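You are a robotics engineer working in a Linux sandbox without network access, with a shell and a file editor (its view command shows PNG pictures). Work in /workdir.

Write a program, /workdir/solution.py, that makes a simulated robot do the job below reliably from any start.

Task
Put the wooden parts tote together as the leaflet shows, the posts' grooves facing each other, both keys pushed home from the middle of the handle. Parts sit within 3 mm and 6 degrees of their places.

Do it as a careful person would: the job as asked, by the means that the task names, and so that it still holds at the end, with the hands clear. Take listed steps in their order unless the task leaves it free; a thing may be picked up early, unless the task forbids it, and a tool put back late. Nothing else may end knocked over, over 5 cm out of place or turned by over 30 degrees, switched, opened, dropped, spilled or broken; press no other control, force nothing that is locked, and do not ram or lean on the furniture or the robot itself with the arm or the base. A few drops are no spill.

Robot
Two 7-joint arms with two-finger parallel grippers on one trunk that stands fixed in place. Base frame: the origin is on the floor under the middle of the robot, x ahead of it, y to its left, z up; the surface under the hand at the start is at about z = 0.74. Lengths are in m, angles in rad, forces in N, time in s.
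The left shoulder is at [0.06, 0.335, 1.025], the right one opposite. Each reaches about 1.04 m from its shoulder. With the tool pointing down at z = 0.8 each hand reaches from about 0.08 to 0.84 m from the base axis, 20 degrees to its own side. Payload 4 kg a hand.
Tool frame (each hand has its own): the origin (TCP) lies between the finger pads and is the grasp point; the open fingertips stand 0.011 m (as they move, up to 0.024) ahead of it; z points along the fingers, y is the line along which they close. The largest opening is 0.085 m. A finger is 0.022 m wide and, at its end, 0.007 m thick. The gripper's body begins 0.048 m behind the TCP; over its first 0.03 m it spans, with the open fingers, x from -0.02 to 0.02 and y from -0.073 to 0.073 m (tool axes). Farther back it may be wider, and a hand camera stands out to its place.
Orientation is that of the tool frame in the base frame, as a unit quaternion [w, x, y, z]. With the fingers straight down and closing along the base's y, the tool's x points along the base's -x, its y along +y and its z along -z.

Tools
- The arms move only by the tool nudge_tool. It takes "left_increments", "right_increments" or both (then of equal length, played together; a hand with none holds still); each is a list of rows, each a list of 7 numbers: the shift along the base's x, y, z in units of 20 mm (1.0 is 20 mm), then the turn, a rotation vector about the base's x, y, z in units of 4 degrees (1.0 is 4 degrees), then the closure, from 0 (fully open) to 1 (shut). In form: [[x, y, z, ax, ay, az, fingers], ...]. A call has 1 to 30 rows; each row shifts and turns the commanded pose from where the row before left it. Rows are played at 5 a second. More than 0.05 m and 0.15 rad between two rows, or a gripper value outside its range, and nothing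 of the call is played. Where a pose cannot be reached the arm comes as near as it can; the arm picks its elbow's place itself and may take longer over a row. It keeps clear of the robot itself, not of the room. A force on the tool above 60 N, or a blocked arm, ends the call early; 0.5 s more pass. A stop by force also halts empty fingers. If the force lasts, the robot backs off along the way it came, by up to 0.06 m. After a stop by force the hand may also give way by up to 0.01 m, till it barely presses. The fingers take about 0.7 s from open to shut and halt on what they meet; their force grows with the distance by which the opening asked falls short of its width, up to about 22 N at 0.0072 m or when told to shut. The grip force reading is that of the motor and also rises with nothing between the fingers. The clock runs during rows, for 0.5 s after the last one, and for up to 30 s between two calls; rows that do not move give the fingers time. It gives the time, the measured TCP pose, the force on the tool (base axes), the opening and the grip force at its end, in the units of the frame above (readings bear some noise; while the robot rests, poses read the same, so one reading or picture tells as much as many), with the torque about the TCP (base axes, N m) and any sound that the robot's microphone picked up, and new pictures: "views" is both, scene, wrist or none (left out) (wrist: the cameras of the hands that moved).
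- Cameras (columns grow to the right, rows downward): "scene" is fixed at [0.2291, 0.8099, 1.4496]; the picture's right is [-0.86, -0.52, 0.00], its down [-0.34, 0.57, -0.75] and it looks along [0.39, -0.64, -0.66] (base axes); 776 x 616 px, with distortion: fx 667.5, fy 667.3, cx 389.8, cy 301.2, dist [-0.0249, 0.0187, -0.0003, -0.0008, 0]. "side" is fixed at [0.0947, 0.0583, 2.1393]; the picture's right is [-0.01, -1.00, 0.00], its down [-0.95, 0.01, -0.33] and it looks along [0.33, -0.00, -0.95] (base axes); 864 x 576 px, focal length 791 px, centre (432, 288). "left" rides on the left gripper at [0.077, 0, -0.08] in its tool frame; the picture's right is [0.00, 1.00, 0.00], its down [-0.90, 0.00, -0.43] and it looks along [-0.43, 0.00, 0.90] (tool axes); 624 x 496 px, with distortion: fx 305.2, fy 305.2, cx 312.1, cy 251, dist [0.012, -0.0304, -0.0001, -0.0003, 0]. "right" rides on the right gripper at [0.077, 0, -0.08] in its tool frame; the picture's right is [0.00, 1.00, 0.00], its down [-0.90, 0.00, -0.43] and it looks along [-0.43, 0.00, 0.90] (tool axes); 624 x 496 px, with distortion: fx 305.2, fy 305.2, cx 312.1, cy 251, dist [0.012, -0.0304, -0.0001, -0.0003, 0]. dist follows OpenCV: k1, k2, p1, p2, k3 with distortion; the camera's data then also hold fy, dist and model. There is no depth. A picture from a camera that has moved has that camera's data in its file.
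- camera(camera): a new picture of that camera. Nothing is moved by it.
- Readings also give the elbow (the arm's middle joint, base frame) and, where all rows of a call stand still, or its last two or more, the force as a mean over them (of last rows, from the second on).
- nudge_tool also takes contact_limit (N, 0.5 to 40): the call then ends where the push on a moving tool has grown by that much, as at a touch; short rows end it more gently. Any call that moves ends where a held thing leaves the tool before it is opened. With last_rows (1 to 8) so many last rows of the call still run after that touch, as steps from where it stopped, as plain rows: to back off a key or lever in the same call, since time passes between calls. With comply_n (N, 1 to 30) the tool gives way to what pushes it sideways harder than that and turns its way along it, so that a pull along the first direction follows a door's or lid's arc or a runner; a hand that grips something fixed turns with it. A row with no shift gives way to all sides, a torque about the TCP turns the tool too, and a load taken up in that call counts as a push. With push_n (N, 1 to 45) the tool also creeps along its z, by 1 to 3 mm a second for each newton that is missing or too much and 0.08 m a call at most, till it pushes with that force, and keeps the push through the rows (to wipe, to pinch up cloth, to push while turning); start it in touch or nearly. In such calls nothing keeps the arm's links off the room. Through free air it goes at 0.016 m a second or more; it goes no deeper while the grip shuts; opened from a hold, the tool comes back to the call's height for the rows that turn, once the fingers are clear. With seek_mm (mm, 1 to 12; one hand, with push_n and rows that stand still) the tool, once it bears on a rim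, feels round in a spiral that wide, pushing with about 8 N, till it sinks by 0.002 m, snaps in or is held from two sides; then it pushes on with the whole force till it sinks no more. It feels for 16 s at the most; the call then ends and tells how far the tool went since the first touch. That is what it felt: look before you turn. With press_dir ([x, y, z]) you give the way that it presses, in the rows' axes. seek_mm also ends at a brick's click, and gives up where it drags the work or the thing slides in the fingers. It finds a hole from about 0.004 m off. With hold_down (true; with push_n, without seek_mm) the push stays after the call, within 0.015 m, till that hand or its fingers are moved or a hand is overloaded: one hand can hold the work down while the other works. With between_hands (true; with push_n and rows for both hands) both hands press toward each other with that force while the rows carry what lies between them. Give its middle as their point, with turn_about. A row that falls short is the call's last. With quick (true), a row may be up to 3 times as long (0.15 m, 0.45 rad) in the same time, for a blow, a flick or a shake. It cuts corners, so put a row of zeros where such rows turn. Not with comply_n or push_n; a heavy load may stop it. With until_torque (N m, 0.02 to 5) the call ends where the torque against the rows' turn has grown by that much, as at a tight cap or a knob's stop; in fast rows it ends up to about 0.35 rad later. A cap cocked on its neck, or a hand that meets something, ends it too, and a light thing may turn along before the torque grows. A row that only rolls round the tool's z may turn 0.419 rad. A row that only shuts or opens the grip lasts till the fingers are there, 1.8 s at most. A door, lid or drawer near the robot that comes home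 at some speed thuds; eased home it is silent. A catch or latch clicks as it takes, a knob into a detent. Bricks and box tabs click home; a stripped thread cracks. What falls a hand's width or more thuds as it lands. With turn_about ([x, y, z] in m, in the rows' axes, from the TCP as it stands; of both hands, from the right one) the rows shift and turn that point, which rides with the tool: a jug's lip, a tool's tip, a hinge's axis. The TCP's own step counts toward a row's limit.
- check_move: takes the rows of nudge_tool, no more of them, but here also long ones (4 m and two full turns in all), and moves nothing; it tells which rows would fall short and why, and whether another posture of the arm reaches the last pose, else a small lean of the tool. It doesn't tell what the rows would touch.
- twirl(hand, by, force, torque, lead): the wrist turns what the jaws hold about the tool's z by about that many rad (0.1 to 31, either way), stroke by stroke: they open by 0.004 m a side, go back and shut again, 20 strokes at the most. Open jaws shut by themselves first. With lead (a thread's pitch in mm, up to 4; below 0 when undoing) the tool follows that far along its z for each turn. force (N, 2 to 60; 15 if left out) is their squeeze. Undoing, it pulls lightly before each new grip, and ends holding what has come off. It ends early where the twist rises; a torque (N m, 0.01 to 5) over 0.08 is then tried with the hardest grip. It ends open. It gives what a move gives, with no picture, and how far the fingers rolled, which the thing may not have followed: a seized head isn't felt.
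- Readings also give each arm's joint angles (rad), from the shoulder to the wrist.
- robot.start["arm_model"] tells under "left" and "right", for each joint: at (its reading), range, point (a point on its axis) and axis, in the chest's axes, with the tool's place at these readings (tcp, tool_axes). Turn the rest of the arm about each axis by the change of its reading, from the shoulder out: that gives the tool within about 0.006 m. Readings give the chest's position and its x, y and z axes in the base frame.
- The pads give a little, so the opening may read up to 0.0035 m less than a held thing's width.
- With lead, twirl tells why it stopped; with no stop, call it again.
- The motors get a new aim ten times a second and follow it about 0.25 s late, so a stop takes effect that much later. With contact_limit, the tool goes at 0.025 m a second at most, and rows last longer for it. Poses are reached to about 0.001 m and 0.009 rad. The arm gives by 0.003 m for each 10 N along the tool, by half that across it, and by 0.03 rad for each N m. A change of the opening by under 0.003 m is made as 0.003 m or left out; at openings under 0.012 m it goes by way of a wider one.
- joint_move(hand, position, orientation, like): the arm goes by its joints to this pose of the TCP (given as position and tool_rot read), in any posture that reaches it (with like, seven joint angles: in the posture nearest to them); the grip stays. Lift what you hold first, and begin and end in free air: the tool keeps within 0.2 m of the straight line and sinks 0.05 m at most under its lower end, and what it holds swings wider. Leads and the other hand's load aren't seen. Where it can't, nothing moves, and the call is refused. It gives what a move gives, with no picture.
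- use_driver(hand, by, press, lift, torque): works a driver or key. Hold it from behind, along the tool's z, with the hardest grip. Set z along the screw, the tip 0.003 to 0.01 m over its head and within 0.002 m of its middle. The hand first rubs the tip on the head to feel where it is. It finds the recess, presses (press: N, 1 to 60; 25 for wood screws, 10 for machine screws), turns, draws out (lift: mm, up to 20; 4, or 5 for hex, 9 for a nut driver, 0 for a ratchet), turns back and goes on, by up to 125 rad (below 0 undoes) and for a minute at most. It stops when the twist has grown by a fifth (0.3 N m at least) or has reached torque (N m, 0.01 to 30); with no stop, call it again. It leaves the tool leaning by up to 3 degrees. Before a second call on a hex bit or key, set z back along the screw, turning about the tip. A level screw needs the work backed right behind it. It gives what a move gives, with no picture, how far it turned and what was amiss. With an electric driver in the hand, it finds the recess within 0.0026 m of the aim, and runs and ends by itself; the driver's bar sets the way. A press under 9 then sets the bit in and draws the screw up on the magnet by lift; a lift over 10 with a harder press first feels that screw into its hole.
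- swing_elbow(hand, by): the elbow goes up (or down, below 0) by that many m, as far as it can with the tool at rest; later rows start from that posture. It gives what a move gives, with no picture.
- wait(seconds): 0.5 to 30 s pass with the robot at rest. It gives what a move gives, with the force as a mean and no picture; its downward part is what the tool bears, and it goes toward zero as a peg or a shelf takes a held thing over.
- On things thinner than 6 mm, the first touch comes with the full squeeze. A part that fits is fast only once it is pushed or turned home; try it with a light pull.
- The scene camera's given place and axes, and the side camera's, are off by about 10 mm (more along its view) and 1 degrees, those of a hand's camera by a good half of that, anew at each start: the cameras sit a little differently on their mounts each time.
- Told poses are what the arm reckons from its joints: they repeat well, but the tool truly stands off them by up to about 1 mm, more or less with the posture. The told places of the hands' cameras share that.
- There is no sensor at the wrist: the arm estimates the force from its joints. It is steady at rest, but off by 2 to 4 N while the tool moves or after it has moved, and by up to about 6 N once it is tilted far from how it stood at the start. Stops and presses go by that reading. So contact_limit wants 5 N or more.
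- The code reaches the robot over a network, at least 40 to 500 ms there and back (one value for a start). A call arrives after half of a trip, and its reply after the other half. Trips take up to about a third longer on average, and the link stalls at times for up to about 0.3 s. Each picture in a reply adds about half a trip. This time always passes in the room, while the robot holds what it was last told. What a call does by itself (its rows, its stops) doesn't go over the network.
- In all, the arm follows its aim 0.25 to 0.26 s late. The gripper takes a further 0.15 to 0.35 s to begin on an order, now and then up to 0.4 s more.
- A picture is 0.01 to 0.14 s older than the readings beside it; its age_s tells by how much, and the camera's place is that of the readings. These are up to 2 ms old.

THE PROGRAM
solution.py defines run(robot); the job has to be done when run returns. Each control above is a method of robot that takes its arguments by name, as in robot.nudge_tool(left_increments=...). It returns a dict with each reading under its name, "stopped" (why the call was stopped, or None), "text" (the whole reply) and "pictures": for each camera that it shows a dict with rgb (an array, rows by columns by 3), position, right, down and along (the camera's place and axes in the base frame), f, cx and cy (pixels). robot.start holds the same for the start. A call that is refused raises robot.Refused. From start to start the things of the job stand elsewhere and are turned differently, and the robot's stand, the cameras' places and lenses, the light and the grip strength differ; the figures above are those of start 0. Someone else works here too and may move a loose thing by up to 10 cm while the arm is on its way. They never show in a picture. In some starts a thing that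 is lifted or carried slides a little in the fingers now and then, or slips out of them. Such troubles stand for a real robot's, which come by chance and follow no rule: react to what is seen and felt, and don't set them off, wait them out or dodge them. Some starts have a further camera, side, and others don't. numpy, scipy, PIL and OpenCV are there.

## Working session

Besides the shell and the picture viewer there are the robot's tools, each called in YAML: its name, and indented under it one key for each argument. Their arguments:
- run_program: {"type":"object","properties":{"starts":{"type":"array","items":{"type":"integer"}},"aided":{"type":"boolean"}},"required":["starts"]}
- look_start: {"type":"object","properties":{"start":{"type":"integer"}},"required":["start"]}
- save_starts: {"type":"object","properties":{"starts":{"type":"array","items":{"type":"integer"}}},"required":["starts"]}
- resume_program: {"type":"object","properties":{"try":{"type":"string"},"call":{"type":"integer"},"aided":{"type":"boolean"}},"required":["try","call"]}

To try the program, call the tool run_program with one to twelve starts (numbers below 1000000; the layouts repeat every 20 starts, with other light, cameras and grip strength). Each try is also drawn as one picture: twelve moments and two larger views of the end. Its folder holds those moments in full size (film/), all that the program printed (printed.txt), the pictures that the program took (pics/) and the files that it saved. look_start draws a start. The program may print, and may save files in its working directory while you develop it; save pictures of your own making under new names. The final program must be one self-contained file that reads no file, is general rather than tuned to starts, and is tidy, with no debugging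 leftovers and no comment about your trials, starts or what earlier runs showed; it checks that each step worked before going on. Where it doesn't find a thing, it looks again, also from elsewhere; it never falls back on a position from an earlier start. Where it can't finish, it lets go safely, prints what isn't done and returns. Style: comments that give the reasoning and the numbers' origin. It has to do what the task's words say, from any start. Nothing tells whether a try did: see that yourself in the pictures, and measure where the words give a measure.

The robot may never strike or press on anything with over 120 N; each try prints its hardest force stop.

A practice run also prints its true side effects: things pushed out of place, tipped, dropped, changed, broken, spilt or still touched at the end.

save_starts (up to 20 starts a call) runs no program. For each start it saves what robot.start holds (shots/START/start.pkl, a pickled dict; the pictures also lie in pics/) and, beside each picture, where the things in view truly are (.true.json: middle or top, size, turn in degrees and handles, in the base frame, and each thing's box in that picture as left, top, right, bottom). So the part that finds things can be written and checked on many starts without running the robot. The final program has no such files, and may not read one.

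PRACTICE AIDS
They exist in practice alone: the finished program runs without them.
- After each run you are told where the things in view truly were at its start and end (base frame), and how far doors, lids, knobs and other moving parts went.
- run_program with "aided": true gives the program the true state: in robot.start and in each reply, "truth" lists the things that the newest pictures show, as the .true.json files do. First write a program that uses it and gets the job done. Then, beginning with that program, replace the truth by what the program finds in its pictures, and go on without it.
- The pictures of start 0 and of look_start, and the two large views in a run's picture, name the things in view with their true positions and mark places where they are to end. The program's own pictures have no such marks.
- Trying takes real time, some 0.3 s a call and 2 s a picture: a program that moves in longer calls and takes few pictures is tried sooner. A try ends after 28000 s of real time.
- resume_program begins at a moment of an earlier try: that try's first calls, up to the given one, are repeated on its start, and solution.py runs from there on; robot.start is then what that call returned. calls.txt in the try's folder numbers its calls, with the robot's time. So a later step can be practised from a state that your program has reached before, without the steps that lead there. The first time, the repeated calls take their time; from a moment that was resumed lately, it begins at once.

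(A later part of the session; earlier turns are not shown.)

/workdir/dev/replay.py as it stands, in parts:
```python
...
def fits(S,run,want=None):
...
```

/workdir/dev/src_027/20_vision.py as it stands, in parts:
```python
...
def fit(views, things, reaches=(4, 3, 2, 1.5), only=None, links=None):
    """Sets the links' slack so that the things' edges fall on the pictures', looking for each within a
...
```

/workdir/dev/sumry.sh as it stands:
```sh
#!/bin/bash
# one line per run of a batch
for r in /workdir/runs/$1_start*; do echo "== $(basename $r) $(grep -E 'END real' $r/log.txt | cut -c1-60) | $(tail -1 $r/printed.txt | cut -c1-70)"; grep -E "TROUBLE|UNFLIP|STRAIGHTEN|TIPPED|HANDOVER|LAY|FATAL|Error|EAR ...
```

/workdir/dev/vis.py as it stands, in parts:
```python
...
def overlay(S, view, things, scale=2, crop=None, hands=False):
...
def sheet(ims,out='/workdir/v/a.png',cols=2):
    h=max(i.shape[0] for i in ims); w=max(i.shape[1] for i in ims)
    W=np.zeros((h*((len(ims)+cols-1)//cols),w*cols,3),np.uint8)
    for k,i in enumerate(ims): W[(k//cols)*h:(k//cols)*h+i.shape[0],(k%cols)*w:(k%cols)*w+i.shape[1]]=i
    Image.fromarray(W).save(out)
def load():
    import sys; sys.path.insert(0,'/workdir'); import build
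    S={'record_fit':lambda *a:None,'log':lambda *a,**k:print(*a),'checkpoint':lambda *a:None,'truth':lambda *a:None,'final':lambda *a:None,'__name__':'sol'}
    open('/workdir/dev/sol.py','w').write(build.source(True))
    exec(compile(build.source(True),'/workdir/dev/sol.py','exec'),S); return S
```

run_program:
  starts: [111,119,84,85,86,87,88,89,90,91,94,96]

```text
start 111: the program ran to its end; ended at 1545 s after 1041 calls; force stops 0; side effects: none; picture: runs/027_start111/film.png
truly, at the start (base frame, m): grooved post middle [0.435, -0.22, 0.807], turned -90.0 degrees; grooved post middle [0.435, -0.28, 0.807], turned 0.0 degrees; grooved post middle [0.435, -0.34, 0.807], turned -90.0 degrees; grooved post middle [0.435, -0.4, 0.807], turned -180.0 degrees; long divider middle [0.665, 0.255, 0.787], turned -90.0 degrees; tall end panel middle [0.665, -0.235, 0.839], turned -90.0 degrees; side panel middle [0.61, 0.255, 0.793], turned -90.0 degrees; top rail middle [0.485, 0.255, 0.766], turned -90.0 degrees; handle key middle [0.498, -0.331, 0.762], turned 56.0 degrees; tall end panel middle [0.665, -0.375, 0.839], turned -90.0 degrees; side panel middle [0.555, 0.255, 0.793], turned -90.0 degrees; top rail middle [0.425, 0.255, 0.766], turned -90.0 degrees; handle key middle [0.488, -0.448, 0.748], turned 4.0 degrees; short divider middle [0.6, -0.235, 0.784], turned -90.0 degrees; short divider middle [0.6, -0.375, 0.784], turned -90.0 degrees; short divider middle [0.535, -0.235, 0.784], turned -90.0 degrees
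truly, at the end (base frame, m): grooved post middle [0.505, -0.135, 0.811], turned 0.0 degrees; grooved post middle [0.625, -0.135, 0.811], turned 90.0 degrees; grooved post middle [0.625, 0.076, 0.811], turned -180.0 degrees; grooved post middle [0.505, 0.076, 0.811], turned -90.0 degrees; long divider middle [0.565, -0.03, 0.799], turned 90.0 degrees; tall end panel middle [0.565, -0.135, 0.857], turned 180.0 degrees; side panel middle [0.505, -0.03, 0.811], turned 90.0 degrees; top rail middle [0.626, -0.03, 0.856], turned 90.0 degrees; handle key middle [0.565, 0.078, 0.931], turned 90.0 degrees; tall end panel middle [0.565, 0.076, 0.857], turned -180.0 degrees; side panel middle [0.626, -0.03, 0.811], turned 90.0 degrees; top rail middle [0.505, -0.03, 0.856], turned -90.0 degrees; handle key middle [0.565, -0.137, 0.93], turned -90.0 degrees; short divider middle [0.566, -0.03, 0.802], turned 0.0 degrees; short divider middle [0.566, -0.081, 0.802], turned 0.0 degrees; short divider middle [0.566, 0.022, 0.802], turned -180.0 degrees
The tote is complete.

start 119: the program ran to its end; ended at 1670 s after 1152 calls; force stops 0; side effects: none; picture: runs/027_start119/film.png
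truly, at the start (base frame, m): grooved post middle [0.385, -0.12, 0.807], turned -90.0 degrees; grooved post middle [0.385, -0.18, 0.807], turned 0.0 degrees; grooved post middle [0.385, -0.24, 0.807], turned -90.0 degrees; grooved post middle [0.385, -0.3, 0.807], turned -180.0 degrees; long divider middle [0.615, 0.355, 0.787], turned -90.0 degrees; tall end panel middle [0.615, -0.135, 0.839], turned -90.0 degrees; side panel middle [0.56, 0.355, 0.793], turned -90.0 degrees; top rail middle [0.435, 0.355, 0.766], turned -90.0 degrees; handle key middle [0.341, -0.234, 0.762], turned 145.0 degrees; tall end panel middle [0.615, -0.275, 0.839], turned -90.0 degrees; side panel middle [0.505, 0.355, 0.793], turned -90.0 degrees; top rail middle [0.375, 0.355, 0.766], turned -90.0 degrees; handle key middle [0.395, -0.347, 0.753], turned 28.0 degrees; short divider middle [0.55, -0.135, 0.784], turned -90.0 degrees; short divider middle [0.55, -0.275, 0.784], turned -90.0 degrees; short divider middle [0.485, -0.135, 0.784], turned -90.0 degrees
truly, at the end (base frame, m): grooved post middle [0.456, -0.035, 0.811], turned 0.0 degrees; grooved post middle [0.455, 0.175, 0.811], turned -90.0 degrees; grooved post middle [0.575, 0.176, 0.811], turned -180.0 degrees; grooved post middle [0.576, -0.035, 0.811], turned 90.0 degrees; long divider middle [0.516, 0.07, 0.799], turned 90.0 degrees; tall end panel middle [0.515, 0.175, 0.857], turned 0.0 degrees; side panel middle [0.456, 0.07, 0.811], turned 90.0 degrees; top rail middle [0.576, 0.07, 0.856], turned -90.0 degrees; handle key middle [0.516, -0.038, 0.931], turned -90.0 degrees; tall end panel middle [0.516, -0.035, 0.857], turned -180.0 degrees; side panel middle [0.576, 0.07, 0.811], turned -90.0 degrees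; top rail middle [0.456, 0.07, 0.856], turned 90.0 degrees; handle key middle [0.515, 0.178, 0.931], turned 90.0 degrees; short divider middle [0.516, 0.07, 0.802], turned 0.0 degrees; short divider middle [0.516, 0.019, 0.802], turned 0.0 degrees; short divider middle [0.516, 0.121, 0.802], turned -180.0 degrees
Setback: the top rail would not go in.
Setback: the top rail would not go in.
The tote is complete.

start 84: the program ran to its end; ended at 1724 s after 1213 calls; force stops 0; side effects: none; picture: runs/027_start84/film.png
truly, at the start (base frame, m): grooved post middle [0.335, -0.22, 0.807], turned -90.0 degrees; grooved post middle [0.335, -0.28, 0.807], turned 0.0 degrees; grooved post middle [0.335, -0.34, 0.807], turned -90.0 degrees; grooved post middle [0.335, -0.4, 0.807], turned -180.0 degrees; long divider middle [0.565, 0.255, 0.787], turned -90.0 degrees; tall end panel middle [0.565, -0.235, 0.839], turned -90.0 degrees; side panel middle [0.51, 0.255, 0.793], turned -90.0 degrees; top rail middle [0.385, 0.255, 0.766], turned -90.0 degrees; handle key middle [0.436, -0.345, 0.762], turned 0.0 degrees; tall end panel middle [0.565, -0.375, 0.839], turned -90.0 degrees; side panel middle [0.455, 0.255, 0.793], turned -90.0 degrees; top rail middle [0.325, 0.255, 0.766], turned -90.0 degrees; handle key middle [0.429, -0.408, 0.762], turned 29.0 degrees; short divider middle [0.5, -0.235, 0.784], turned -90.0 degrees; short divider middle [0.5, -0.375, 0.784], turned -90.0 degrees; short divider middle [0.435, -0.235, 0.784], turned -90.0 degrees
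truly, at the end (base frame, m): grooved post middle [0.526, 0.075, 0.811], turned -180.0 degrees; grooved post middle [0.406, -0.135, 0.811], turned 0.0 degrees; grooved post middle [0.406, 0.075, 0.811], turned -90.0 degrees; grooved post middle [0.525, -0.135, 0.811], turned 90.0 degrees; long divider middle [0.465, -0.03, 0.799], turned 90.0 degrees; tall end panel middle [0.466, -0.135, 0.857], turned 180.0 degrees; side panel middle [0.405, -0.03, 0.811], turned 90.0 degrees; top rail middle [0.526, -0.03, 0.856], turned 90.0 degrees; handle key middle [0.466, -0.138, 0.931], turned -90.0 degrees; tall end panel middle [0.466, 0.075, 0.857], turned 180.0 degrees; side panel middle [0.525, -0.03, 0.811], turned 90.0 degrees; top rail middle [0.406, -0.03, 0.856], turned -90.0 degrees; handle key middle [0.466, 0.078, 0.93], turned 90.0 degrees; short divider middle [0.465, -0.03, 0.802], turned 180.0 degrees; short divider middle [0.465, -0.081, 0.802], turned 0.0 degrees; short divider middle [0.466, 0.021, 0.802], turned 0.0 degrees
Setback: the end panel slipped out of the fingers.
Setback: the end panel has turned in the fingers.
Setback: the short divider is not where it was.
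Setback: the short divider is not where it was.
The tote is complete.

start 85: the program ran to its end; ended at 1730 s after 1098 calls; force stops 0; side effects: none; picture: runs/027_start85/film.png
truly, at the start (base frame, m): grooved post middle [0.435, -0.17, 0.807], turned -90.0 degrees; grooved post middle [0.435, -0.23, 0.807], turned 0.0 degrees; grooved post middle [0.435, -0.29, 0.807], turned -90.0 degrees; grooved post middle [0.435, -0.35, 0.807], turned -180.0 degrees; long divider middle [0.665, 0.305, 0.787], turned -90.0 degrees; tall end panel middle [0.665, -0.185, 0.839], turned -90.0 degrees; side panel middle [0.61, 0.305, 0.793], turned -90.0 degrees; top rail middle [0.485, 0.305, 0.766], turned -90.0 degrees; handle key middle [0.536, -0.295, 0.762], turned 0.0 degrees; tall end panel middle [0.665, -0.325, 0.839], turned -90.0 degrees; side panel middle [0.555, 0.305, 0.793], turned -90.0 degrees; top rail middle [0.425, 0.305, 0.766], turned -90.0 degrees; handle key middle [0.434, -0.412, 0.748], turned -94.0 degrees; short divider middle [0.6, -0.185, 0.784], turned -90.0 degrees; short divider middle [0.6, -0.325, 0.784], turned -90.0 degrees; short divider middle [0.535, -0.185, 0.784], turned -90.0 degrees
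truly, at the end (base frame, m): grooved post middle [0.505, -0.085, 0.811], turned 0.0 degrees; grooved post middle [0.505, 0.125, 0.811], turned -90.0 degrees; grooved post middle [0.625, -0.085, 0.812], turned 90.0 degrees; grooved post middle [0.625, 0.125, 0.811], turned -180.0 degrees; long divider middle [0.565, 0.02, 0.799], turned 90.0 degrees; tall end panel middle [0.566, -0.085, 0.857], turned 180.0 degrees; side panel middle [0.505, 0.02, 0.811], turned 90.0 degrees; top rail middle [0.626, 0.02, 0.857], turned -90.0 degrees; handle key middle [0.566, -0.088, 0.931], turned -90.0 degrees; tall end panel middle [0.566, 0.125, 0.857], turned -180.0 degrees; side panel middle [0.626, 0.02, 0.811], turned 90.0 degrees; top rail middle [0.505, 0.02, 0.856], turned -90.0 degrees; handle key middle [0.565, 0.128, 0.93], turned 90.0 degrees; short divider middle [0.565, 0.02, 0.802], turned 0.0 degrees; short divider middle [0.565, -0.03, 0.802], turned 0.0 degrees; short divider middle [0.565, 0.071, 0.802], turned -180.0 degrees
Setback: the handle would not go in.
The tote is complete.

start 86: the program ran to its end; ended at 1728 s after 1388 calls; force stops 0; side effects: none; picture: runs/027_start86/film.png
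truly, at the start (base frame, m): grooved post middle [0.485, -0.07, 0.807], turned -90.0 degrees; grooved post middle [0.485, -0.13, 0.807], turned 0.0 degrees; grooved post middle [0.485, -0.19, 0.807], turned -90.0 degrees; grooved post middle [0.485, -0.25, 0.807], turned -180.0 degrees; long divider middle [0.715, 0.405, 0.787], turned -90.0 degrees; tall end panel middle [0.715, -0.085, 0.839], turned -90.0 degrees; side panel middle [0.66, 0.405, 0.793], turned -90.0 degrees; top rail middle [0.535, 0.405, 0.766], turned -90.0 degrees; handle key middle [0.559, -0.174, 0.762], turned -131.0 degrees; tall end panel middle [0.715, -0.225, 0.839], turned -90.0 degrees; side panel middle [0.605, 0.405, 0.793], turned -90.0 degrees; top rail middle [0.475, 0.405, 0.766], turned -90.0 degrees; handle key middle [0.561, -0.291, 0.762], turned -45.0 degrees; short divider middle [0.65, -0.085, 0.784], turned -90.0 degrees; short divider middle [0.65, -0.225, 0.784], turned -90.0 degrees; short divider middle [0.585, -0.085, 0.784], turned -90.0 degrees
truly, at the end (base frame, m): grooved post middle [0.675, 0.226, 0.811], turned -180.0 degrees; grooved post middle [0.675, 0.015, 0.811], turned 90.0 degrees; grooved post middle [0.555, 0.226, 0.811], turned -90.0 degrees; grooved post middle [0.555, 0.015, 0.811], turned 0.0 degrees; long divider middle [0.615, 0.12, 0.799], turned -90.0 degrees; tall end panel middle [0.616, 0.225, 0.857], turned 180.0 degrees; side panel middle [0.555, 0.12, 0.811], turned -90.0 degrees; top rail middle [0.556, 0.12, 0.856], turned -90.0 degrees; handle key middle [0.615, 0.012, 0.931], turned -90.0 degrees; tall end panel middle [0.616, 0.015, 0.857], turned -180.0 degrees; side panel middle [0.675, 0.12, 0.811], turned 90.0 degrees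; top rail middle [0.676, 0.12, 0.856], turned -90.0 degrees; handle key middle [0.616, 0.228, 0.93], turned 90.0 degrees; short divider middle [0.616, 0.121, 0.802], turned 180.0 degrees; short divider middle [0.615, 0.07, 0.802], turned 0.0 degrees; short divider middle [0.615, 0.172, 0.802], turned -180.0 degrees
Setback: the post would not go in.
The tote is complete.

start 87: the program ran to its end; ended at 1514 s after 998 calls; force stops 0; side effects: none; picture: runs/027_start87/film.png
truly, at the start (base frame, m): grooved post middle [0.335, -0.22, 0.807], turned -90.0 degrees; grooved post middle [0.335, -0.28, 0.807], turned 0.0 degrees; grooved post middle [0.335, -0.34, 0.807], turned -90.0 degrees; grooved post middle [0.335, -0.4, 0.807], turned -180.0 degrees; long divider middle [0.565, 0.255, 0.787], turned -90.0 degrees; tall end panel middle [0.565, -0.235, 0.839], turned -90.0 degrees; side panel middle [0.51, 0.255, 0.793], turned -90.0 degrees; top rail middle [0.385, 0.255, 0.766], turned -90.0 degrees; handle key middle [0.436, -0.345, 0.762], turned 0.0 degrees; tall end panel middle [0.565, -0.375, 0.839], turned -90.0 degrees; side panel middle [0.455, 0.255, 0.793], turned -90.0 degrees; top rail middle [0.325, 0.255, 0.766], turned -90.0 degrees; handle key middle [0.352, -0.49, 0.748], turned 24.0 degrees; short divider middle [0.5, -0.235, 0.784], turned -90.0 degrees; short divider middle [0.5, -0.375, 0.784], turned -90.0 degrees; short divider middle [0.435, -0.235, 0.784], turned -90.0 degrees
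truly, at the end (base frame, m): grooved post middle [0.525, 0.076, 0.811], turned -180.0 degrees; grooved post middle [0.406, -0.135, 0.811], turned 0.0 degrees; grooved post middle [0.405, 0.075, 0.811], turned -90.0 degrees; grooved post middle [0.526, -0.135, 0.811], turned 90.0 degrees; long divider middle [0.466, -0.03, 0.799], turned 90.0 degrees; tall end panel middle [0.466, -0.134, 0.857], turned 180.0 degrees; side panel middle [0.405, -0.03, 0.811], turned 90.0 degrees; top rail middle [0.526, -0.03, 0.856], turned 90.0 degrees; handle key middle [0.466, -0.137, 0.932], turned -90.0 degrees; tall end panel middle [0.465, 0.076, 0.857], turned -180.0 degrees; side panel middle [0.526, -0.03, 0.811], turned 90.0 degrees; top rail middle [0.406, -0.03, 0.856], turned -90.0 degrees; handle key middle [0.465, 0.079, 0.93], turned 90.0 degrees; short divider middle [0.466, -0.081, 0.802], turned 0.0 degrees; short divider middle [0.465, 0.021, 0.802], turned 180.0 degrees; short divider middle [0.466, -0.03, 0.802], turned 0.0 degrees
The tote is complete.

start 88: the program ran to its end; ended at 1672 s after 1047 calls; force stops 0; side effects: none; picture: runs/027_start88/film.png
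truly, at the start (base frame, m): grooved post middle [0.535, -0.17, 0.807], turned -90.0 degrees; grooved post middle [0.535, -0.23, 0.807], turned 0.0 degrees; grooved post middle [0.535, -0.29, 0.807], turned -90.0 degrees; grooved post middle [0.535, -0.35, 0.807], turned -180.0 degrees; long divider middle [0.765, 0.305, 0.787], turned -90.0 degrees; tall end panel middle [0.765, -0.185, 0.839], turned -90.0 degrees; side panel middle [0.71, 0.305, 0.793], turned -90.0 degrees; top rail middle [0.585, 0.305, 0.766], turned -90.0 degrees; handle key middle [0.636, -0.295, 0.762], turned 0.0 degrees; tall end panel middle [0.765, -0.325, 0.839], turned -90.0 degrees; side panel middle [0.655, 0.305, 0.793], turned -90.0 degrees; top rail middle [0.525, 0.305, 0.766], turned -90.0 degrees; handle key middle [0.494, -0.4, 0.757], turned 139.0 degrees; short divider middle [0.7, -0.185, 0.784], turned -90.0 degrees; short divider middle [0.7, -0.325, 0.784], turned -90.0 degrees; short divider middle [0.635, -0.185, 0.784], turned -90.0 degrees
truly, at the end (base frame, m): grooved post middle [0.606, -0.085, 0.811], turned 0.0 degrees; grooved post middle [0.605, 0.125, 0.811], turned -90.0 degrees; grooved post middle [0.725, 0.125, 0.811], turned -180.0 degrees; grooved post middle [0.726, -0.085, 0.811], turned 90.0 degrees; long divider middle [0.665, 0.02, 0.799], turned -90.0 degrees; tall end panel middle [0.666, 0.126, 0.857], turned -180.0 degrees; side panel middle [0.605, 0.02, 0.811], turned -90.0 degrees; top rail middle [0.606, 0.02, 0.856], turned 90.0 degrees; handle key middle [0.666, -0.087, 0.931], turned -90.0 degrees; tall end panel middle [0.666, -0.085, 0.857], turned 0.0 degrees; side panel middle [0.725, 0.02, 0.811], turned -90.0 degrees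; top rail middle [0.725, 0.02, 0.856], turned -90.0 degrees; handle key middle [0.666, 0.128, 0.931], turned 90.0 degrees; short divider middle [0.666, 0.02, 0.802], turned -180.0 degrees; short divider middle [0.666, -0.031, 0.802], turned 1.0 degrees; short divider middle [0.666, 0.071, 0.802], turned -180.0 degrees
The tote is complete.

start 89: the program ran to its end; ended at 1713 s after 1118 calls; force stops 0; side effects: none; picture: runs/027_start89/film.png
truly, at the start (base frame, m): grooved post middle [0.385, -0.17, 0.807], turned -90.0 degrees; grooved post middle [0.385, -0.23, 0.807], turned 0.0 degrees; grooved post middle [0.385, -0.29, 0.807], turned -90.0 degrees; grooved post middle [0.385, -0.35, 0.807], turned -180.0 degrees; long divider middle [0.615, 0.305, 0.787], turned -90.0 degrees; tall end panel middle [0.615, -0.185, 0.839], turned -90.0 degrees; side panel middle [0.56, 0.305, 0.793], turned -90.0 degrees; top rail middle [0.435, 0.305, 0.766], turned -90.0 degrees; handle key middle [0.486, -0.295, 0.762], turned 0.0 degrees; tall end panel middle [0.615, -0.325, 0.839], turned -90.0 degrees; side panel middle [0.505, 0.305, 0.793], turned -90.0 degrees; top rail middle [0.375, 0.305, 0.766], turned -90.0 degrees; handle key middle [0.486, -0.355, 0.762], turned 0.0 degrees; short divider middle [0.55, -0.185, 0.784], turned -90.0 degrees; short divider middle [0.55, -0.325, 0.784], turned -90.0 degrees; short divider middle [0.485, -0.185, 0.784], turned -90.0 degrees
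truly, at the end (base frame, m): grooved post middle [0.455, -0.085, 0.811], turned 0.0 degrees; grooved post middle [0.455, 0.125, 0.811], turned -90.0 degrees; grooved post middle [0.575, 0.125, 0.811], turned 180.0 degrees; grooved post middle [0.575, -0.085, 0.811], turned 90.0 degrees; long divider middle [0.516, 0.02, 0.799], turned 90.0 degrees; tall end panel middle [0.515, -0.085, 0.857], turned 180.0 degrees; side panel middle [0.456, 0.02, 0.811], turned 90.0 degrees; top rail middle [0.575, 0.02, 0.857], turned -90.0 degrees; handle key middle [0.515, -0.088, 0.931], turned -90.0 degrees; tall end panel middle [0.516, 0.125, 0.857], turned -180.0 degrees; side panel middle [0.576, 0.02, 0.811], turned 90.0 degrees; top rail middle [0.456, 0.02, 0.856], turned -90.0 degrees; handle key middle [0.516, 0.128, 0.93], turned 90.0 degrees; short divider middle [0.516, 0.021, 0.802], turned 0.0 degrees; short divider middle [0.516, -0.031, 0.802], turned 180.0 degrees; short divider middle [0.516, 0.072, 0.802], turned -180.0 degrees
The tote is complete.

start 90: the program ran to its end; ended at 1697 s after 1145 calls; force stops 0; side effects: none; picture: runs/027_start90/film.png
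truly, at the start (base frame, m): grooved post middle [0.485, -0.22, 0.807], turned -90.0 degrees; grooved post middle [0.485, -0.28, 0.807], turned 0.0 degrees; grooved post middle [0.485, -0.34, 0.807], turned -90.0 degrees; grooved post middle [0.485, -0.4, 0.807], turned 180.0 degrees; long divider middle [0.715, 0.255, 0.787], turned -90.0 degrees; tall end panel middle [0.715, -0.235, 0.839], turned -90.0 degrees; side panel middle [0.66, 0.255, 0.793], turned -90.0 degrees; top rail middle [0.535, 0.255, 0.766], turned -90.0 degrees; handle key middle [0.586, -0.345, 0.762], turned 0.0 degrees; tall end panel middle [0.715, -0.375, 0.839], turned -90.0 degrees; side panel middle [0.605, 0.255, 0.793], turned -90.0 degrees; top rail middle [0.475, 0.255, 0.766], turned -90.0 degrees; handle key middle [0.452, -0.462, 0.748], turned 121.0 degrees; short divider middle [0.65, -0.235, 0.784], turned -90.0 degrees; short divider middle [0.65, -0.375, 0.784], turned -90.0 degrees; short divider middle [0.585, -0.235, 0.784], turned -90.0 degrees
truly, at the end (base frame, m): grooved post middle [0.555, -0.135, 0.811], turned 0.0 degrees; grooved post middle [0.675, -0.135, 0.811], turned 90.0 degrees; grooved post middle [0.675, 0.075, 0.811], turned -180.0 degrees; grooved post middle [0.555, 0.075, 0.811], turned -90.0 degrees; long divider middle [0.616, -0.03, 0.799], turned 90.0 degrees; tall end panel middle [0.616, 0.075, 0.857], turned -180.0 degrees; side panel middle [0.556, -0.03, 0.811], turned 90.0 degrees; top rail middle [0.556, -0.03, 0.856], turned 90.0 degrees; handle key middle [0.616, 0.078, 0.931], turned 90.0 degrees; tall end panel middle [0.615, -0.135, 0.857], turned -180.0 degrees; side panel middle [0.676, -0.03, 0.811], turned -90.0 degrees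; top rail middle [0.676, -0.03, 0.856], turned 90.0 degrees; handle key middle [0.615, -0.138, 0.931], turned -90.0 degrees; short divider middle [0.616, -0.03, 0.802], turned 0.0 degrees; short divider middle [0.616, -0.081, 0.802], turned 0.0 degrees; short divider middle [0.616, 0.021, 0.802], turned 180.0 degrees
Setback: the short divider slipped out of the fingers.
Setback: the short divider slipped out of the fingers.
The tote is complete.

start 91: the program ran to its end; ended at 1771 s after 1152 calls; force stops 0; side effects: none; picture: runs/027_start91/film.png
truly, at the start (base frame, m): grooved post middle [0.435, -0.22, 0.807], turned -90.0 degrees; grooved post middle [0.435, -0.28, 0.807], turned 0.0 degrees; grooved post middle [0.435, -0.34, 0.807], turned -90.0 degrees; grooved post middle [0.435, -0.4, 0.807], turned 180.0 degrees; long divider middle [0.665, 0.255, 0.787], turned -90.0 degrees; tall end panel middle [0.665, -0.235, 0.839], turned -90.0 degrees; side panel middle [0.61, 0.255, 0.793], turned -90.0 degrees; top rail middle [0.485, 0.255, 0.766], turned -90.0 degrees; handle key middle [0.498, -0.331, 0.762], turned 56.0 degrees; tall end panel middle [0.665, -0.375, 0.839], turned -90.0 degrees; side panel middle [0.555, 0.255, 0.793], turned -90.0 degrees; top rail middle [0.425, 0.255, 0.766], turned -90.0 degrees; handle key middle [0.488, -0.449, 0.748], turned 4.0 degrees; short divider middle [0.6, -0.235, 0.784], turned -90.0 degrees; short divider middle [0.6, -0.375, 0.784], turned -90.0 degrees; short divider middle [0.535, -0.235, 0.784], turned -90.0 degrees
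truly, at the end (base frame, m): grooved post middle [0.504, -0.136, 0.811], turned 0.0 degrees; grooved post middle [0.505, 0.075, 0.811], turned -90.0 degrees; grooved post middle [0.625, 0.075, 0.811], turned -180.0 degrees; grooved post middle [0.625, -0.136, 0.811], turned 90.0 degrees; long divider middle [0.565, -0.031, 0.799], turned 90.0 degrees; tall end panel middle [0.564, -0.136, 0.857], turned 180.0 degrees; side panel middle [0.505, -0.031, 0.811], turned 90.0 degrees; top rail middle [0.625, -0.03, 0.856], turned 90.0 degrees; handle key middle [0.565, -0.138, 0.931], turned -90.0 degrees; tall end panel middle [0.565, 0.075, 0.857], turned 180.0 degrees; side panel middle [0.625, -0.031, 0.811], turned 90.0 degrees; top rail middle [0.505, -0.03, 0.857], turned 90.0 degrees; handle key middle [0.565, 0.077, 0.931], turned 90.0 degrees; short divider middle [0.565, -0.031, 0.802], turned 0.0 degrees; short divider middle [0.565, -0.081, 0.802], turned 0.0 degrees; short divider middle [0.565, 0.02, 0.802], turned 180.0 degrees
Setback: the post would not go in.
Setback: the top rail slipped out of the fingers.
The tote is complete.

start 94: the program ran to its end; ended at 2012 s after 1125 calls; force stops 0; side effects: none; picture: runs/027_start94/film.png
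truly, at the start (base frame, m): grooved post middle [0.385, -0.17, 0.807], turned -90.0 degrees; grooved post middle [0.385, -0.23, 0.807], turned 0.0 degrees; grooved post middle [0.385, -0.29, 0.807], turned -90.0 degrees; grooved post middle [0.385, -0.35, 0.807], turned -180.0 degrees; long divider middle [0.615, 0.305, 0.787], turned -90.0 degrees; tall end panel middle [0.615, -0.185, 0.839], turned -90.0 degrees; side panel middle [0.56, 0.305, 0.793], turned -90.0 degrees; top rail middle [0.435, 0.305, 0.766], turned -90.0 degrees; handle key middle [0.339, -0.241, 0.762], turned 14.0 degrees; tall end panel middle [0.615, -0.325, 0.839], turned -90.0 degrees; side panel middle [0.505, 0.305, 0.793], turned -90.0 degrees; top rail middle [0.375, 0.305, 0.766], turned -90.0 degrees; handle key middle [0.335, -0.357, 0.762], turned 27.0 degrees; short divider middle [0.55, -0.185, 0.784], turned -90.0 degrees; short divider middle [0.55, -0.325, 0.784], turned -90.0 degrees; short divider middle [0.485, -0.185, 0.784], turned -90.0 degrees
truly, at the end (base frame, m): grooved post middle [0.456, 0.125, 0.811], turned -90.0 degrees; grooved post middle [0.455, -0.085, 0.811], turned 0.0 degrees; grooved post middle [0.576, 0.125, 0.811], turned 180.0 degrees; grooved post middle [0.576, -0.085, 0.811], turned 90.0 degrees; long divider middle [0.516, 0.02, 0.799], turned 90.0 degrees; tall end panel middle [0.515, -0.085, 0.857], turned 180.0 degrees; side panel middle [0.456, 0.02, 0.811], turned -90.0 degrees; top rail middle [0.575, 0.02, 0.856], turned -90.0 degrees; handle key middle [0.515, -0.087, 0.931], turned -90.0 degrees; tall end panel middle [0.516, 0.125, 0.857], turned 180.0 degrees; side panel middle [0.576, 0.02, 0.811], turned 90.0 degrees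; top rail middle [0.456, 0.02, 0.856], turned -90.0 degrees; handle key middle [0.516, 0.127, 0.931], turned 90.0 degrees; short divider middle [0.516, 0.02, 0.802], turned 0.0 degrees; short divider middle [0.516, -0.031, 0.802], turned 180.0 degrees; short divider middle [0.516, 0.071, 0.802], turned 180.0 degrees
Setback: the side panel slipped out of the fingers.
Setback: the short divider has slid too far in the fingers.
The tote is complete.

start 96: the program ran to its end; ended at 1886 s after 1145 calls; force stops 0; side effects: none; picture: runs/027_start96/film.png
truly, at the start (base frame, m): grooved post middle [0.485, -0.17, 0.807], turned -90.0 degrees; grooved post middle [0.485, -0.23, 0.807], turned 0.0 degrees; grooved post middle [0.485, -0.29, 0.807], turned -90.0 degrees; grooved post middle [0.485, -0.35, 0.807], turned -180.0 degrees; long divider middle [0.715, 0.305, 0.787], turned -90.0 degrees; tall end panel middle [0.715, -0.185, 0.839], turned -90.0 degrees; side panel middle [0.66, 0.305, 0.793], turned -90.0 degrees; top rail middle [0.535, 0.305, 0.766], turned -90.0 degrees; handle key middle [0.537, -0.251, 0.762], turned -41.0 degrees; tall end panel middle [0.715, -0.325, 0.839], turned -90.0 degrees; side panel middle [0.605, 0.305, 0.793], turned -90.0 degrees; top rail middle [0.475, 0.305, 0.766], turned -90.0 degrees; handle key middle [0.511, -0.404, 0.748], turned 32.0 degrees; short divider middle [0.65, -0.185, 0.784], turned -90.0 degrees; short divider middle [0.65, -0.325, 0.784], turned -90.0 degrees; short divider middle [0.585, -0.185, 0.784], turned -90.0 degrees
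truly, at the end (base frame, m): grooved post middle [0.555, -0.085, 0.811], turned 0.0 degrees; grooved post middle [0.556, 0.126, 0.811], turned -90.0 degrees; grooved post middle [0.676, 0.126, 0.811], turned -180.0 degrees; grooved post middle [0.675, -0.085, 0.811], turned 90.0 degrees; long divider middle [0.615, 0.02, 0.799], turned -90.0 degrees; tall end panel middle [0.616, 0.126, 0.857], turned 180.0 degrees; side panel middle [0.555, 0.02, 0.811], turned 90.0 degrees; top rail middle [0.556, 0.02, 0.856], turned 90.0 degrees; handle key middle [0.615, -0.088, 0.93], turned -90.0 degrees; tall end panel middle [0.615, -0.085, 0.857], turned 180.0 degrees; side panel middle [0.675, 0.02, 0.811], turned -90.0 degrees; top rail middle [0.675, 0.02, 0.856], turned 90.0 degrees; handle key middle [0.616, 0.128, 0.93], turned 90.0 degrees; short divider middle [0.615, 0.02, 0.802], turned 0.0 degrees; short divider middle [0.616, -0.031, 0.802], turned 0.0 degrees; short divider middle [0.616, 0.071, 0.802], turned 180.0 degrees
Setback: the end panel slipped out of the fingers.
The tote is complete.
```

```bash
cd /workdir; cp -r src dev/src_027; dev/sumry.sh 027 500; echo; grep -c FLIPPED runs/027_*/log.txt; echo; grep -n "PLAN top rail\|TROUBLE\|pushed to\|seen\|observe\|host" runs/027_start119/log.txt | awk '/PLAN top rail/{f=1} f' | head -90 | cut -c1-190
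```

```text
== 027_start111 1041 1545.0 END real 2543 cpu 143 | The tote is complete.
915 LAY;

== 027_start119 1152 1669.5 END real 2732 cpu 177 | The tote is complete.
716 top rail would not go in;754 top rail would not go in;952 HO;1048 LAY;

== 027_start84 1213 1723.8 END real 2759 cpu 205 | The tote is complete.
342 end panel slipped out of the fingers;412 HO;430 end panel has turned in the fingers;432 HO;622 short divider is not where it was;725 short divider is not where it was;

== 027_start85 1098 1730.2 END real 2746 cpu 146 | The tote is complete.
825 handle would not go in;903 LAY;

== 027_start86 1388 1728.0 END real 2776 cpu 169 | The tote is complete.
194 LAY;327 post would not go in;1153 LAY;

== 027_start87  998 1513.6 END real 2445 cpu 141 | The tote is complete.

== 027_start88 1047 1671.5 END real 2658 cpu 142 | The tote is complete.
839 LAY;

== 027_start89 1118 1712.8 END real 2741 cpu 176 | The tote is complete.

== 027_start90 1145 1696.9 END real 2710 cpu 168 | The tote is complete.
493 short divider slipped out of the fingers;670 short divider slipped out of the fingers;

== 027_start91 1152 1770.5 END real 2929 cpu 166 | The tote is complete.
168 post would not go in;742 top rail slipped out of the fingers;956 LAY;

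== 027_start94 1125 2011.7 END real 3076 cpu 178 | The tote is complete.
418 side panel slipped out of the fingers;531 short divider has slid too far in the fingers;533 EARLY 3;

== 027_start96 1145 1885.5 END real 2925 cpu 167 | The tote is complete.
347 end panel slipped out of the fingers;914 LAY;


runs/027_start111/log.txt:0
runs/027_start119/log.txt:0
runs/027_start84/log.txt:0
runs/027_start85/log.txt:0
runs/027_start86/log.txt:0
runs/027_start87/log.txt:0
runs/027_start88/log.txt:0
runs/027_start89/log.txt:0
runs/027_start90/log.txt:0
runs/027_start91/log.txt:0
runs/027_start94/log.txt:0
runs/027_start96/log.txt:0

835: 630  917.6 PLAN top rail [60.  0.] left from [-80. 285.] tool z [ 0.   -0.21 -0.98] y [1. 0. 0.] at [ 0.  2. 22.] area 130
867: 659  962.8   observe 0.8 moved [ 0.1  0.  -0.1] [-0.   0.1 -0. ] base [ 0.29 -0.05]
868: 659  962.8    host post [-0.1  0.1  0.1] [-0.7 -0.3 -0.5] 0
869: 659  962.8    host post [0. 0. 0.] [0. 0. 0.] 0
873: 662  965.1   observe 0.86 moved [-0. -0.  0.] [-0.1  0.   0. ] base [ 0.27 -0.01]
877: 664  969.4   pushed to 4 [[0.28, -0.14, -0.67], [0.17, -0.13, 0.64]] [-0.3  1.2  0.5]
880: 666  969.4   observe 0.83 moved [ 0.3 -0.  -0.1] [ 0. -0. -0.] base [ 0.3  -0.06]
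881: 666  969.4   seen [[0.18, 0.15, -0.38], [0.28, 0.15, 0.51]]
883: 667  972.1   pushed to 15.5 [[0.25, -0.06, 0.27], [0.68, -0.05, 0.24]] [0.5 2.3 2.6]
886: 669  972.1   observe 0.89 moved [ 0.1 -0.  -0.1] [0.  0.2 0. ] base [ 0.31 -0.04]
887: 669  972.1   seen [[0.3, -0.06, 0.18], [0.35, -0.06, 0.0]]
893: 673  975.5 PLAN top rail [-60.   0.] left from [-140.  285.] tool z [ 0.   -0.57 -0.82] y [1. 0. 0.] at [ 0.  7. 22.] area 130
941: 695 1009.6   observe 0.56 moved [ 7.6  0.  -4.6] [-0.1 -0.2 -0.1] base [0.51 0.31]
942: 695 1009.6    host post [0. 0. 0.] [0. 0. 0.] 0
943: 695 1009.6    host post [0. 0. 0.] [0. 0. 0.] 0
947: 697 1012.9   observe 0.78 moved [-0.5 -0.   0.2] [-0.  -0.1  0. ] base [0.46 0.58]
953: 700 1017.9   pushed to 4 [[-0.5, -0.04, 3.27], [-0.24, -0.04, 4.18]] [-0.1 -0.3  0.8]
956: 701 1017.9   observe 0.78 moved [-0.5  0.   0.3] [ 0.  0. -0.] base [0.48 0.56]
957: 701 1017.9   seen [[-0.43, -0.53, 3.34], [-0.02, -0.53, 4.08]]
962: 704 1020.5   observe 0.89 moved [-0.5 -0.   0.4] [-0. -0. -0.] base [0.59 0.59]
968: 707 1025.5   pushed to 4 [[-0.97, 0.35, 3.27], [-0.11, 0.36, 3.87]] [-1.1 -0.9 -0.2]
971: 708 1025.5   observe 0.67 moved [-0.3 -0.   0.2] [ 0.  -0.1  0. ] base [0.6  0.39]
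972: 708 1025.5   seen [[-0.78, 0.05, 3.26], [-0.15, 0.06, 4.03]]
977: 711 1028.1   observe 0.67 moved [-0.3 -0.   0.3] [0. 0. 0.] base [0.53 0.65]
983: 714 1032.9   pushed to 4 [[0.63, 0.33, 3.02], [-0.35, 0.33, 3.5]] [-0.9 -2.1  1.8]
986: 715 1032.9   observe 0.78 moved [-0.3  0.   0.2] [ 0. -0. -0.] base [0.53 0.33]
987: 715 1032.9   seen [[0.43, -0.1, 3.31], [-0.55, -0.1, 4.02]]
989: 716 1034.5 TROUBLE the top rail would not go in
1005: 730 1049.3   observe 0.62 moved [ 0.1  0.  -0. ] [ 0.1  0.  -0. ] base [0.46 0.09]
1006: 730 1049.3    host post [0.  0.1 0.1] [-0.1 -0.2 -0.5] 0
1007: 730 1049.3    host post [ 0.1 -0.  -0. ] [-0.   0.6  1. ] 0
1033: 733 1051.7   observe 0.62 moved [ 7.9 -0.  -5.5] [ 0.2  0.  -0.1] base [0.5  0.09]
1037: 735 1057.4   pushed to 4 [[-1.07, 0.28, 3.43], [-0.63, 0.28, 3.33]] [-0.8  0.2  0.6]
1040: 737 1057.4   observe 0.7 moved [ 0.3 -0.  -0.2] [-0.1 -0.1  0. ] base [0.54 0.11]
1041: 737 1057.4   seen [[-0.74, 0.39, 3.39], [-0.39, 0.39, 3.69]]
1046: 741 1060.4   observe 0.59 moved [ 0.2  0.  -0.2] [ 0. -0. -0.] base [0.53 0.08]
1050: 743 1064.6   pushed to 4 [[0.3, -0.69, 0.21], [0.58, -0.69, 1.62]] [-0.8 -0.3  3.1]
1053: 745 1064.6   observe 0.77 moved [ 2.9 -0.  -1.6] [-0.  -1.4  0. ] base [0.54 0.12]
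1054: 745 1064.6   seen [[-0.27, 2.44, -3.07], [0.49, 2.55, 3.81]]
1059: 749 1068.2   observe 0.57 moved [-0.8  0.   0.6] [ 0.  -0.1 -0. ] base [0.51 0.09]
1063: 751 1072.5   pushed to 4 [[-0.21, 0.54, 0.06], [-0.55, 0.54, 1.08]] [-0.4 -0.3  2.6]
1066: 753 1072.5   observe 0.87 moved [-3.6  0.   3.1] [ 0.  -1.8 -0. ] base [0.51 0.11]
1067: 753 1072.5   seen [[-0.42, -4.94, -3.46], [-0.23, -4.82, 3.79]]
1069: 754 1074.9 TROUBLE the top rail would not go in
1112: 773 1095.6   observe 0.94 moved [-11.3   0.    7.8] [-0.1 -0.1  0.1] base [0.41 0.24]
1113: 773 1095.6    host post [0. 0. 0.] [0. 0. 0.] 0
1114: 773 1095.6    host post [0. 0. 0.] [0. 0. 0.] 0
1118: 776 1099.9   observe 0.95 moved [-0. -0.  0.] [-0. -0.  0.] base [ 0.3  -0.04]
1124: 779 1105.3   pushed to 4 [[-0.3, -1.23, 0.13], [-0.64, -1.23, -0.08]] [-1.5 -1.4  0.2]
1127: 781 1105.3   observe 0.93 moved [ 0.1  0.  -0.1] [ 0.  0. -0.] base [ 0.3  -0.08]
1128: 781 1105.3   seen [[-0.17, -0.85, 0.07], [-0.52, -0.85, -0.06]]
1130: 782 1108.0   pushed to 15.5 [[-0.23, -0.45, -0.54], [-0.4, -0.45, 0.18]] [-1.9 -1.2  1.9]
1133: 784 1108.0   observe 0.89 moved [-0.  0. -0.] [ 0.   0.1 -0. ] base [0.29 0.1 ]
1134: 784 1108.0   seen [[-0.27, -0.53, -0.3], [-0.63, -0.53, -0.67]]
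1197: 846 1191.1   observe 0.96 moved [ 0.   0.1 -0.4] [-0.   0.2  0. ] base [0.54 0.09]
1198: 846 1191.1    host end panel [ 0.1 -0.  -0.2] [-0.2  0.4  0.4] 0
1199: 846 1191.1    host end panel [0. 0. 0.] [0. 0. 0.] 0
1203: 849 1193.5   observe 0.97 moved [-0. -0. -0.] [ 0.  0. -0.] base [0.5  0.07]
1211: 853 1200.2   pushed to 4 [[0.01, 0.1, -0.82], [-0.3, 0.1, -0.14]] [-0.7  0.5  1.1]
1214: 855 1200.2   observe 0.93 moved [-0.  0. -0.] [ 0. -0. -0.] base [0.44 0.1 ]
1215: 855 1200.2   seen [[0.52, 0.06, -0.74], [0.14, 0.06, -0.17]]
1217: 856 1204.3   pushed to 34.5 [[0.38, -0.78, 0.56], [-0.18, -0.78, 0.53]] [-1.1  0.1  6.5]
1220: 858 1204.3   observe 0.95 moved [-0.1  0.   0.1] [-0.2  0.   0. ] base [0.42 0.13]
1221: 858 1204.3   seen [[0.09, 0.3, 0.37], [-0.4, 0.3, 0.22]]
1381: 967 1373.5   observe 0.93 moved [-0.8  0.7 -0.1] [ 0.4 -0.7  0.3] base [0.34 0.03]
1400: 984 1400.8   observe 0.84 moved [ 1.5  0.1 -1.1] [-0.  -1.2 -0.3] base [ 0.73 -0.58]
1401: 984 1400.8    host end panel [0. 0. 0.] [0. 0. 0.] 0
1405: 987 1402.9   observe 0.85 moved [ 0.1 -0.  -0.1] [-0.  -0.4  0.1] base [ 0.67 -0.65]
1538:1076 1552.7   observe 0.84 moved [0.6 0.2 0.3] [-0.  -0.3  0. ] base [0.66 0.27]
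1539:1076 1552.7    host end panel [0. 0. 0.] [0. 0. 0.] 0
1543:1079 1555.0   observe 0.73 moved [ 0.1  0.1 -0.1] [ 0.  -0.3 -0. ] base [0.76 0.27]
```

View /workdir/runs/027_start119/film.png

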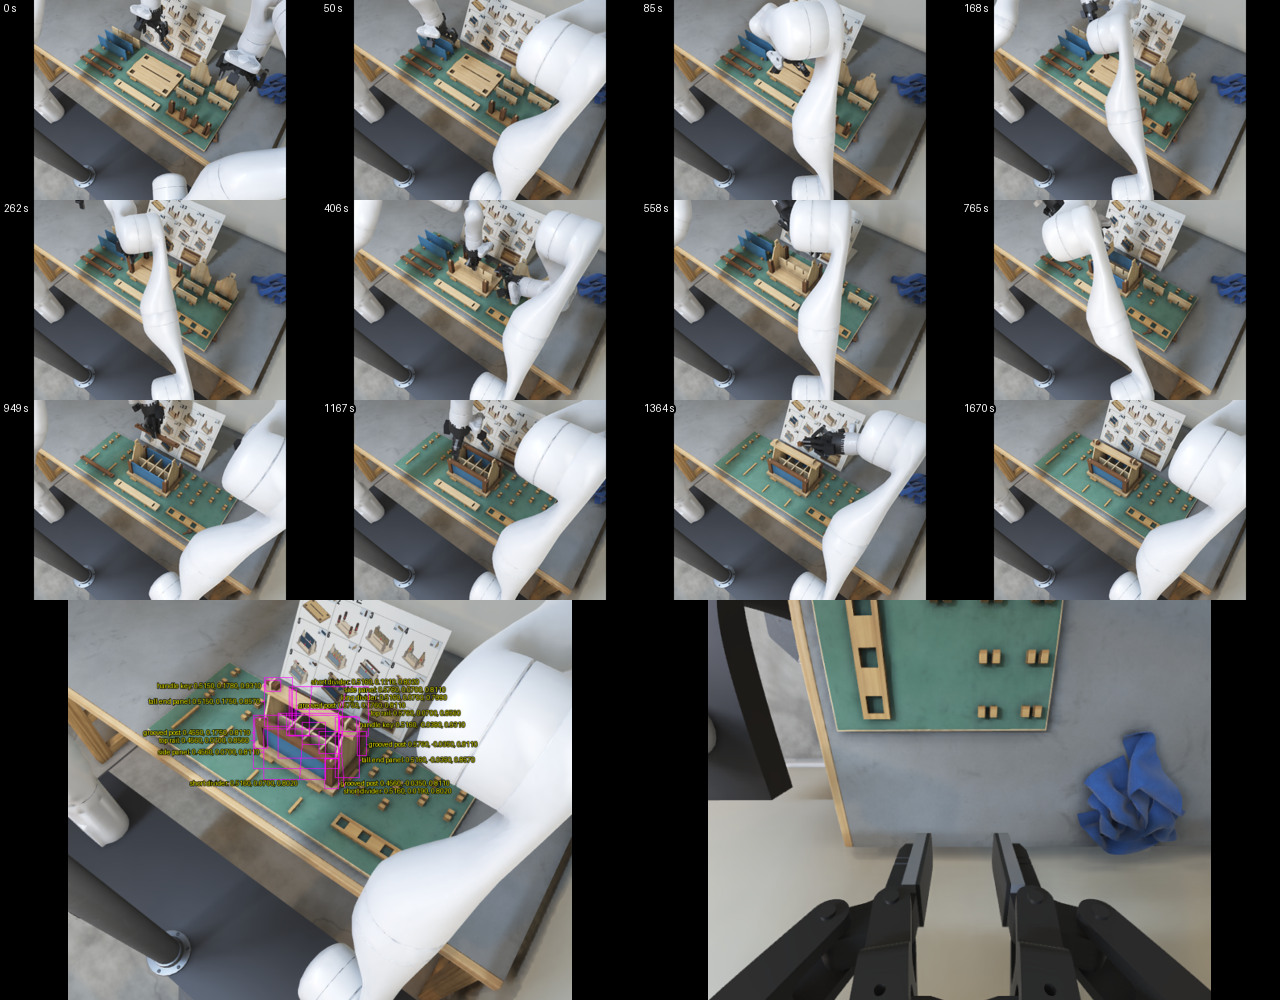

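```bash
cd /workdir && sed -n 893,947p runs/027_start119/log.txt | grep -v "play\|raised" | cut -c1-200; cd dev && cat > r1.py <<'EOF'
import vis,replay,numpy as np,sys
S=vis.load(); S['log']=lambda *a,**k:None; globals().update({k:v for k,v in S.items() if k[:2]!='__'})
for n,o in replay.fits(S,'027_start119',lambda k:k==695):
    views,things,reaches,only=o
    print(n,len(views),reaches,only)
    if len(views)==2:
        fit(views,things)
        vis.sheet([vis.overlay(S,v,things,1) for v in views],'/workdir/v/a.png'); break
EOF
python3 r1.py
```

```text
 673  975.5 PLAN top rail [-60.   0.] left from [-140.  285.] tool z [ 0.   -0.57 -0.82] y [1. 0. 0.] at [ 0.  7. 22.] area 130
 681  988.1   pick look [-0.1  -0.18 -0.03] [ 0.02 -0.03 -0.06] arm [-0.08 -0.32  0.47]
 681  988.1    borne out 143 151 across 4 5
 694 1009.6   watch 0 doubt [] []
 695 1009.6    slide [-3.  3.] -0.0 12
 695 1009.6    borne out 99 125 across 5 22
 695 1009.6    slide [0. 0.] 3.2 1
 695 1009.6    slide [0. 0.] -8.0 1
 695 1009.6    slide [-7. -8.] -4.8 7
 695 1009.6    slide [-3.  3.] -0.0 12
 695 1009.6    slide [0. 0.] 0.0 0
 695 1009.6    slide [-2.  0.] 8.0 15
 695 1009.6    slide [ 0. -2.] 8.0 14
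 695 1009.6    slide [0. 0.] 0.0 0
 695 1009.6    slide [-3. -6.] -8.0 3
 695 1009.6    slide [2. 2.] 8.0 9
 695 1009.6    slide [-8. -6.] -0.0 93
 695 1009.6    slide [-2. -3.] -7.2 16
 695 1009.6    slide [-1.  0.] 0.8 2
 695 1009.6    slide [-3. -3.] 8.0 18
 695 1009.6    slide [0. 0.] -3.2 2
 695 1009.6    slide [0. 1.] -8.0 1
 695 1009.6    slide [0. 0.] 8.0 9
 695 1009.6    slide [1. 8.] -0.0 26
 695 1009.6    slide [-1.  0.] -0.0 0
 695 1009.6    slide [-1.  0.] 8.0 10
 695 1009.6    slide [0. 0.] 4.0 0
 695 1009.6    borne out 97 110 across 0 5
 695 1009.6   observe 0.56 moved [ 7.6  0.  -4.6] [-0.1 -0.2 -0.1] base [0.51 0.31]
 695 1009.6    host post [0. 0. 0.] [0. 0. 0.] 0
 695 1009.6    host post [0. 0. 0.] [0. 0. 0.] 0
 697 1012.9    slide [-3.  2.] -0.0 1
 697 1012.9    borne out 102 111 across 2 5
 697 1012.9   observe 0.78 moved [-0.5 -0.   0.2] [-0.  -0.1  0. ] base [0.46 0.58]
695 1 (7, 5, 4, 2) None
695 1 (4, 3, 2, 1.5) None
695 1 (4, 3, 2, 1.5) <sol.Thing object at 0x7fbd8a7388a0>
695 1 (4, 3, 2, 1.5) <sol.Thing object at 0x7fbd8a738f30>
695 1 (4, 3, 2, 1.5) <sol.Thing object at 0x7fbd8a7394e0>
695 1 (4, 3, 2, 1.5) <sol.Thing object at 0x7fbd8a739a90>
695 1 (4, 3, 2, 1.5) <sol.Thing object at 0x7fbd8a73a040>
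695 1 (4, 3, 2, 1.5) <sol.Thing object at 0x7fbd8aaa3e70>
695 1 (4, 3, 2, 1.5) <sol.Thing object at 0x7fbd8a73a0b0>
695 1 (4, 3, 2, 1.5) <sol.Thing object at 0x7fbd8a738f30>
695 1 (4, 3, 2, 1.5) <sol.Thing object at 0x7fbd8a738280>
695 1 (4, 3, 2, 1.5) <sol.Thing object at 0x7fbd8a738980>
695 1 (4, 3, 2, 1.5) <sol.Thing object at 0x7fbd8a7382f0>
695 1 (4, 3, 2, 1.5) <sol.Thing object at 0x7fbd8a73ab30>
695 1 (4, 3, 2, 1.5) <sol.Thing object at 0x7fbd8a73b0e0>
695 1 (4, 3, 2, 1.5) <sol.Thing object at 0x7fbd8a73b690>
695 1 (4, 3, 2, 1.5) <sol.Thing object at 0x7fbd8a73bc40>
695 1 (4, 3, 2, 1.5) <sol.Thing object at 0x7fbd8a768280>
695 1 (4, 3, 2, 1.5) <sol.Thing object at 0x7fbd8a768830>
695 1 (4, 3, 2, 1.5) <sol.Thing object at 0x7fbd8a768de0>
695 1 (4, 3, 2, 1.5) <sol.Thing object at 0x7fbd8a769390>
695 1 (4, 3, 2, 1.5) <sol.Thing object at 0x7fbd8a769940>
695 1 (4, 3, 2, 1.5) <sol.Thing object at 0x7fbd8a769ef0>
695 1 (4, 3, 2, 1.5) None
```

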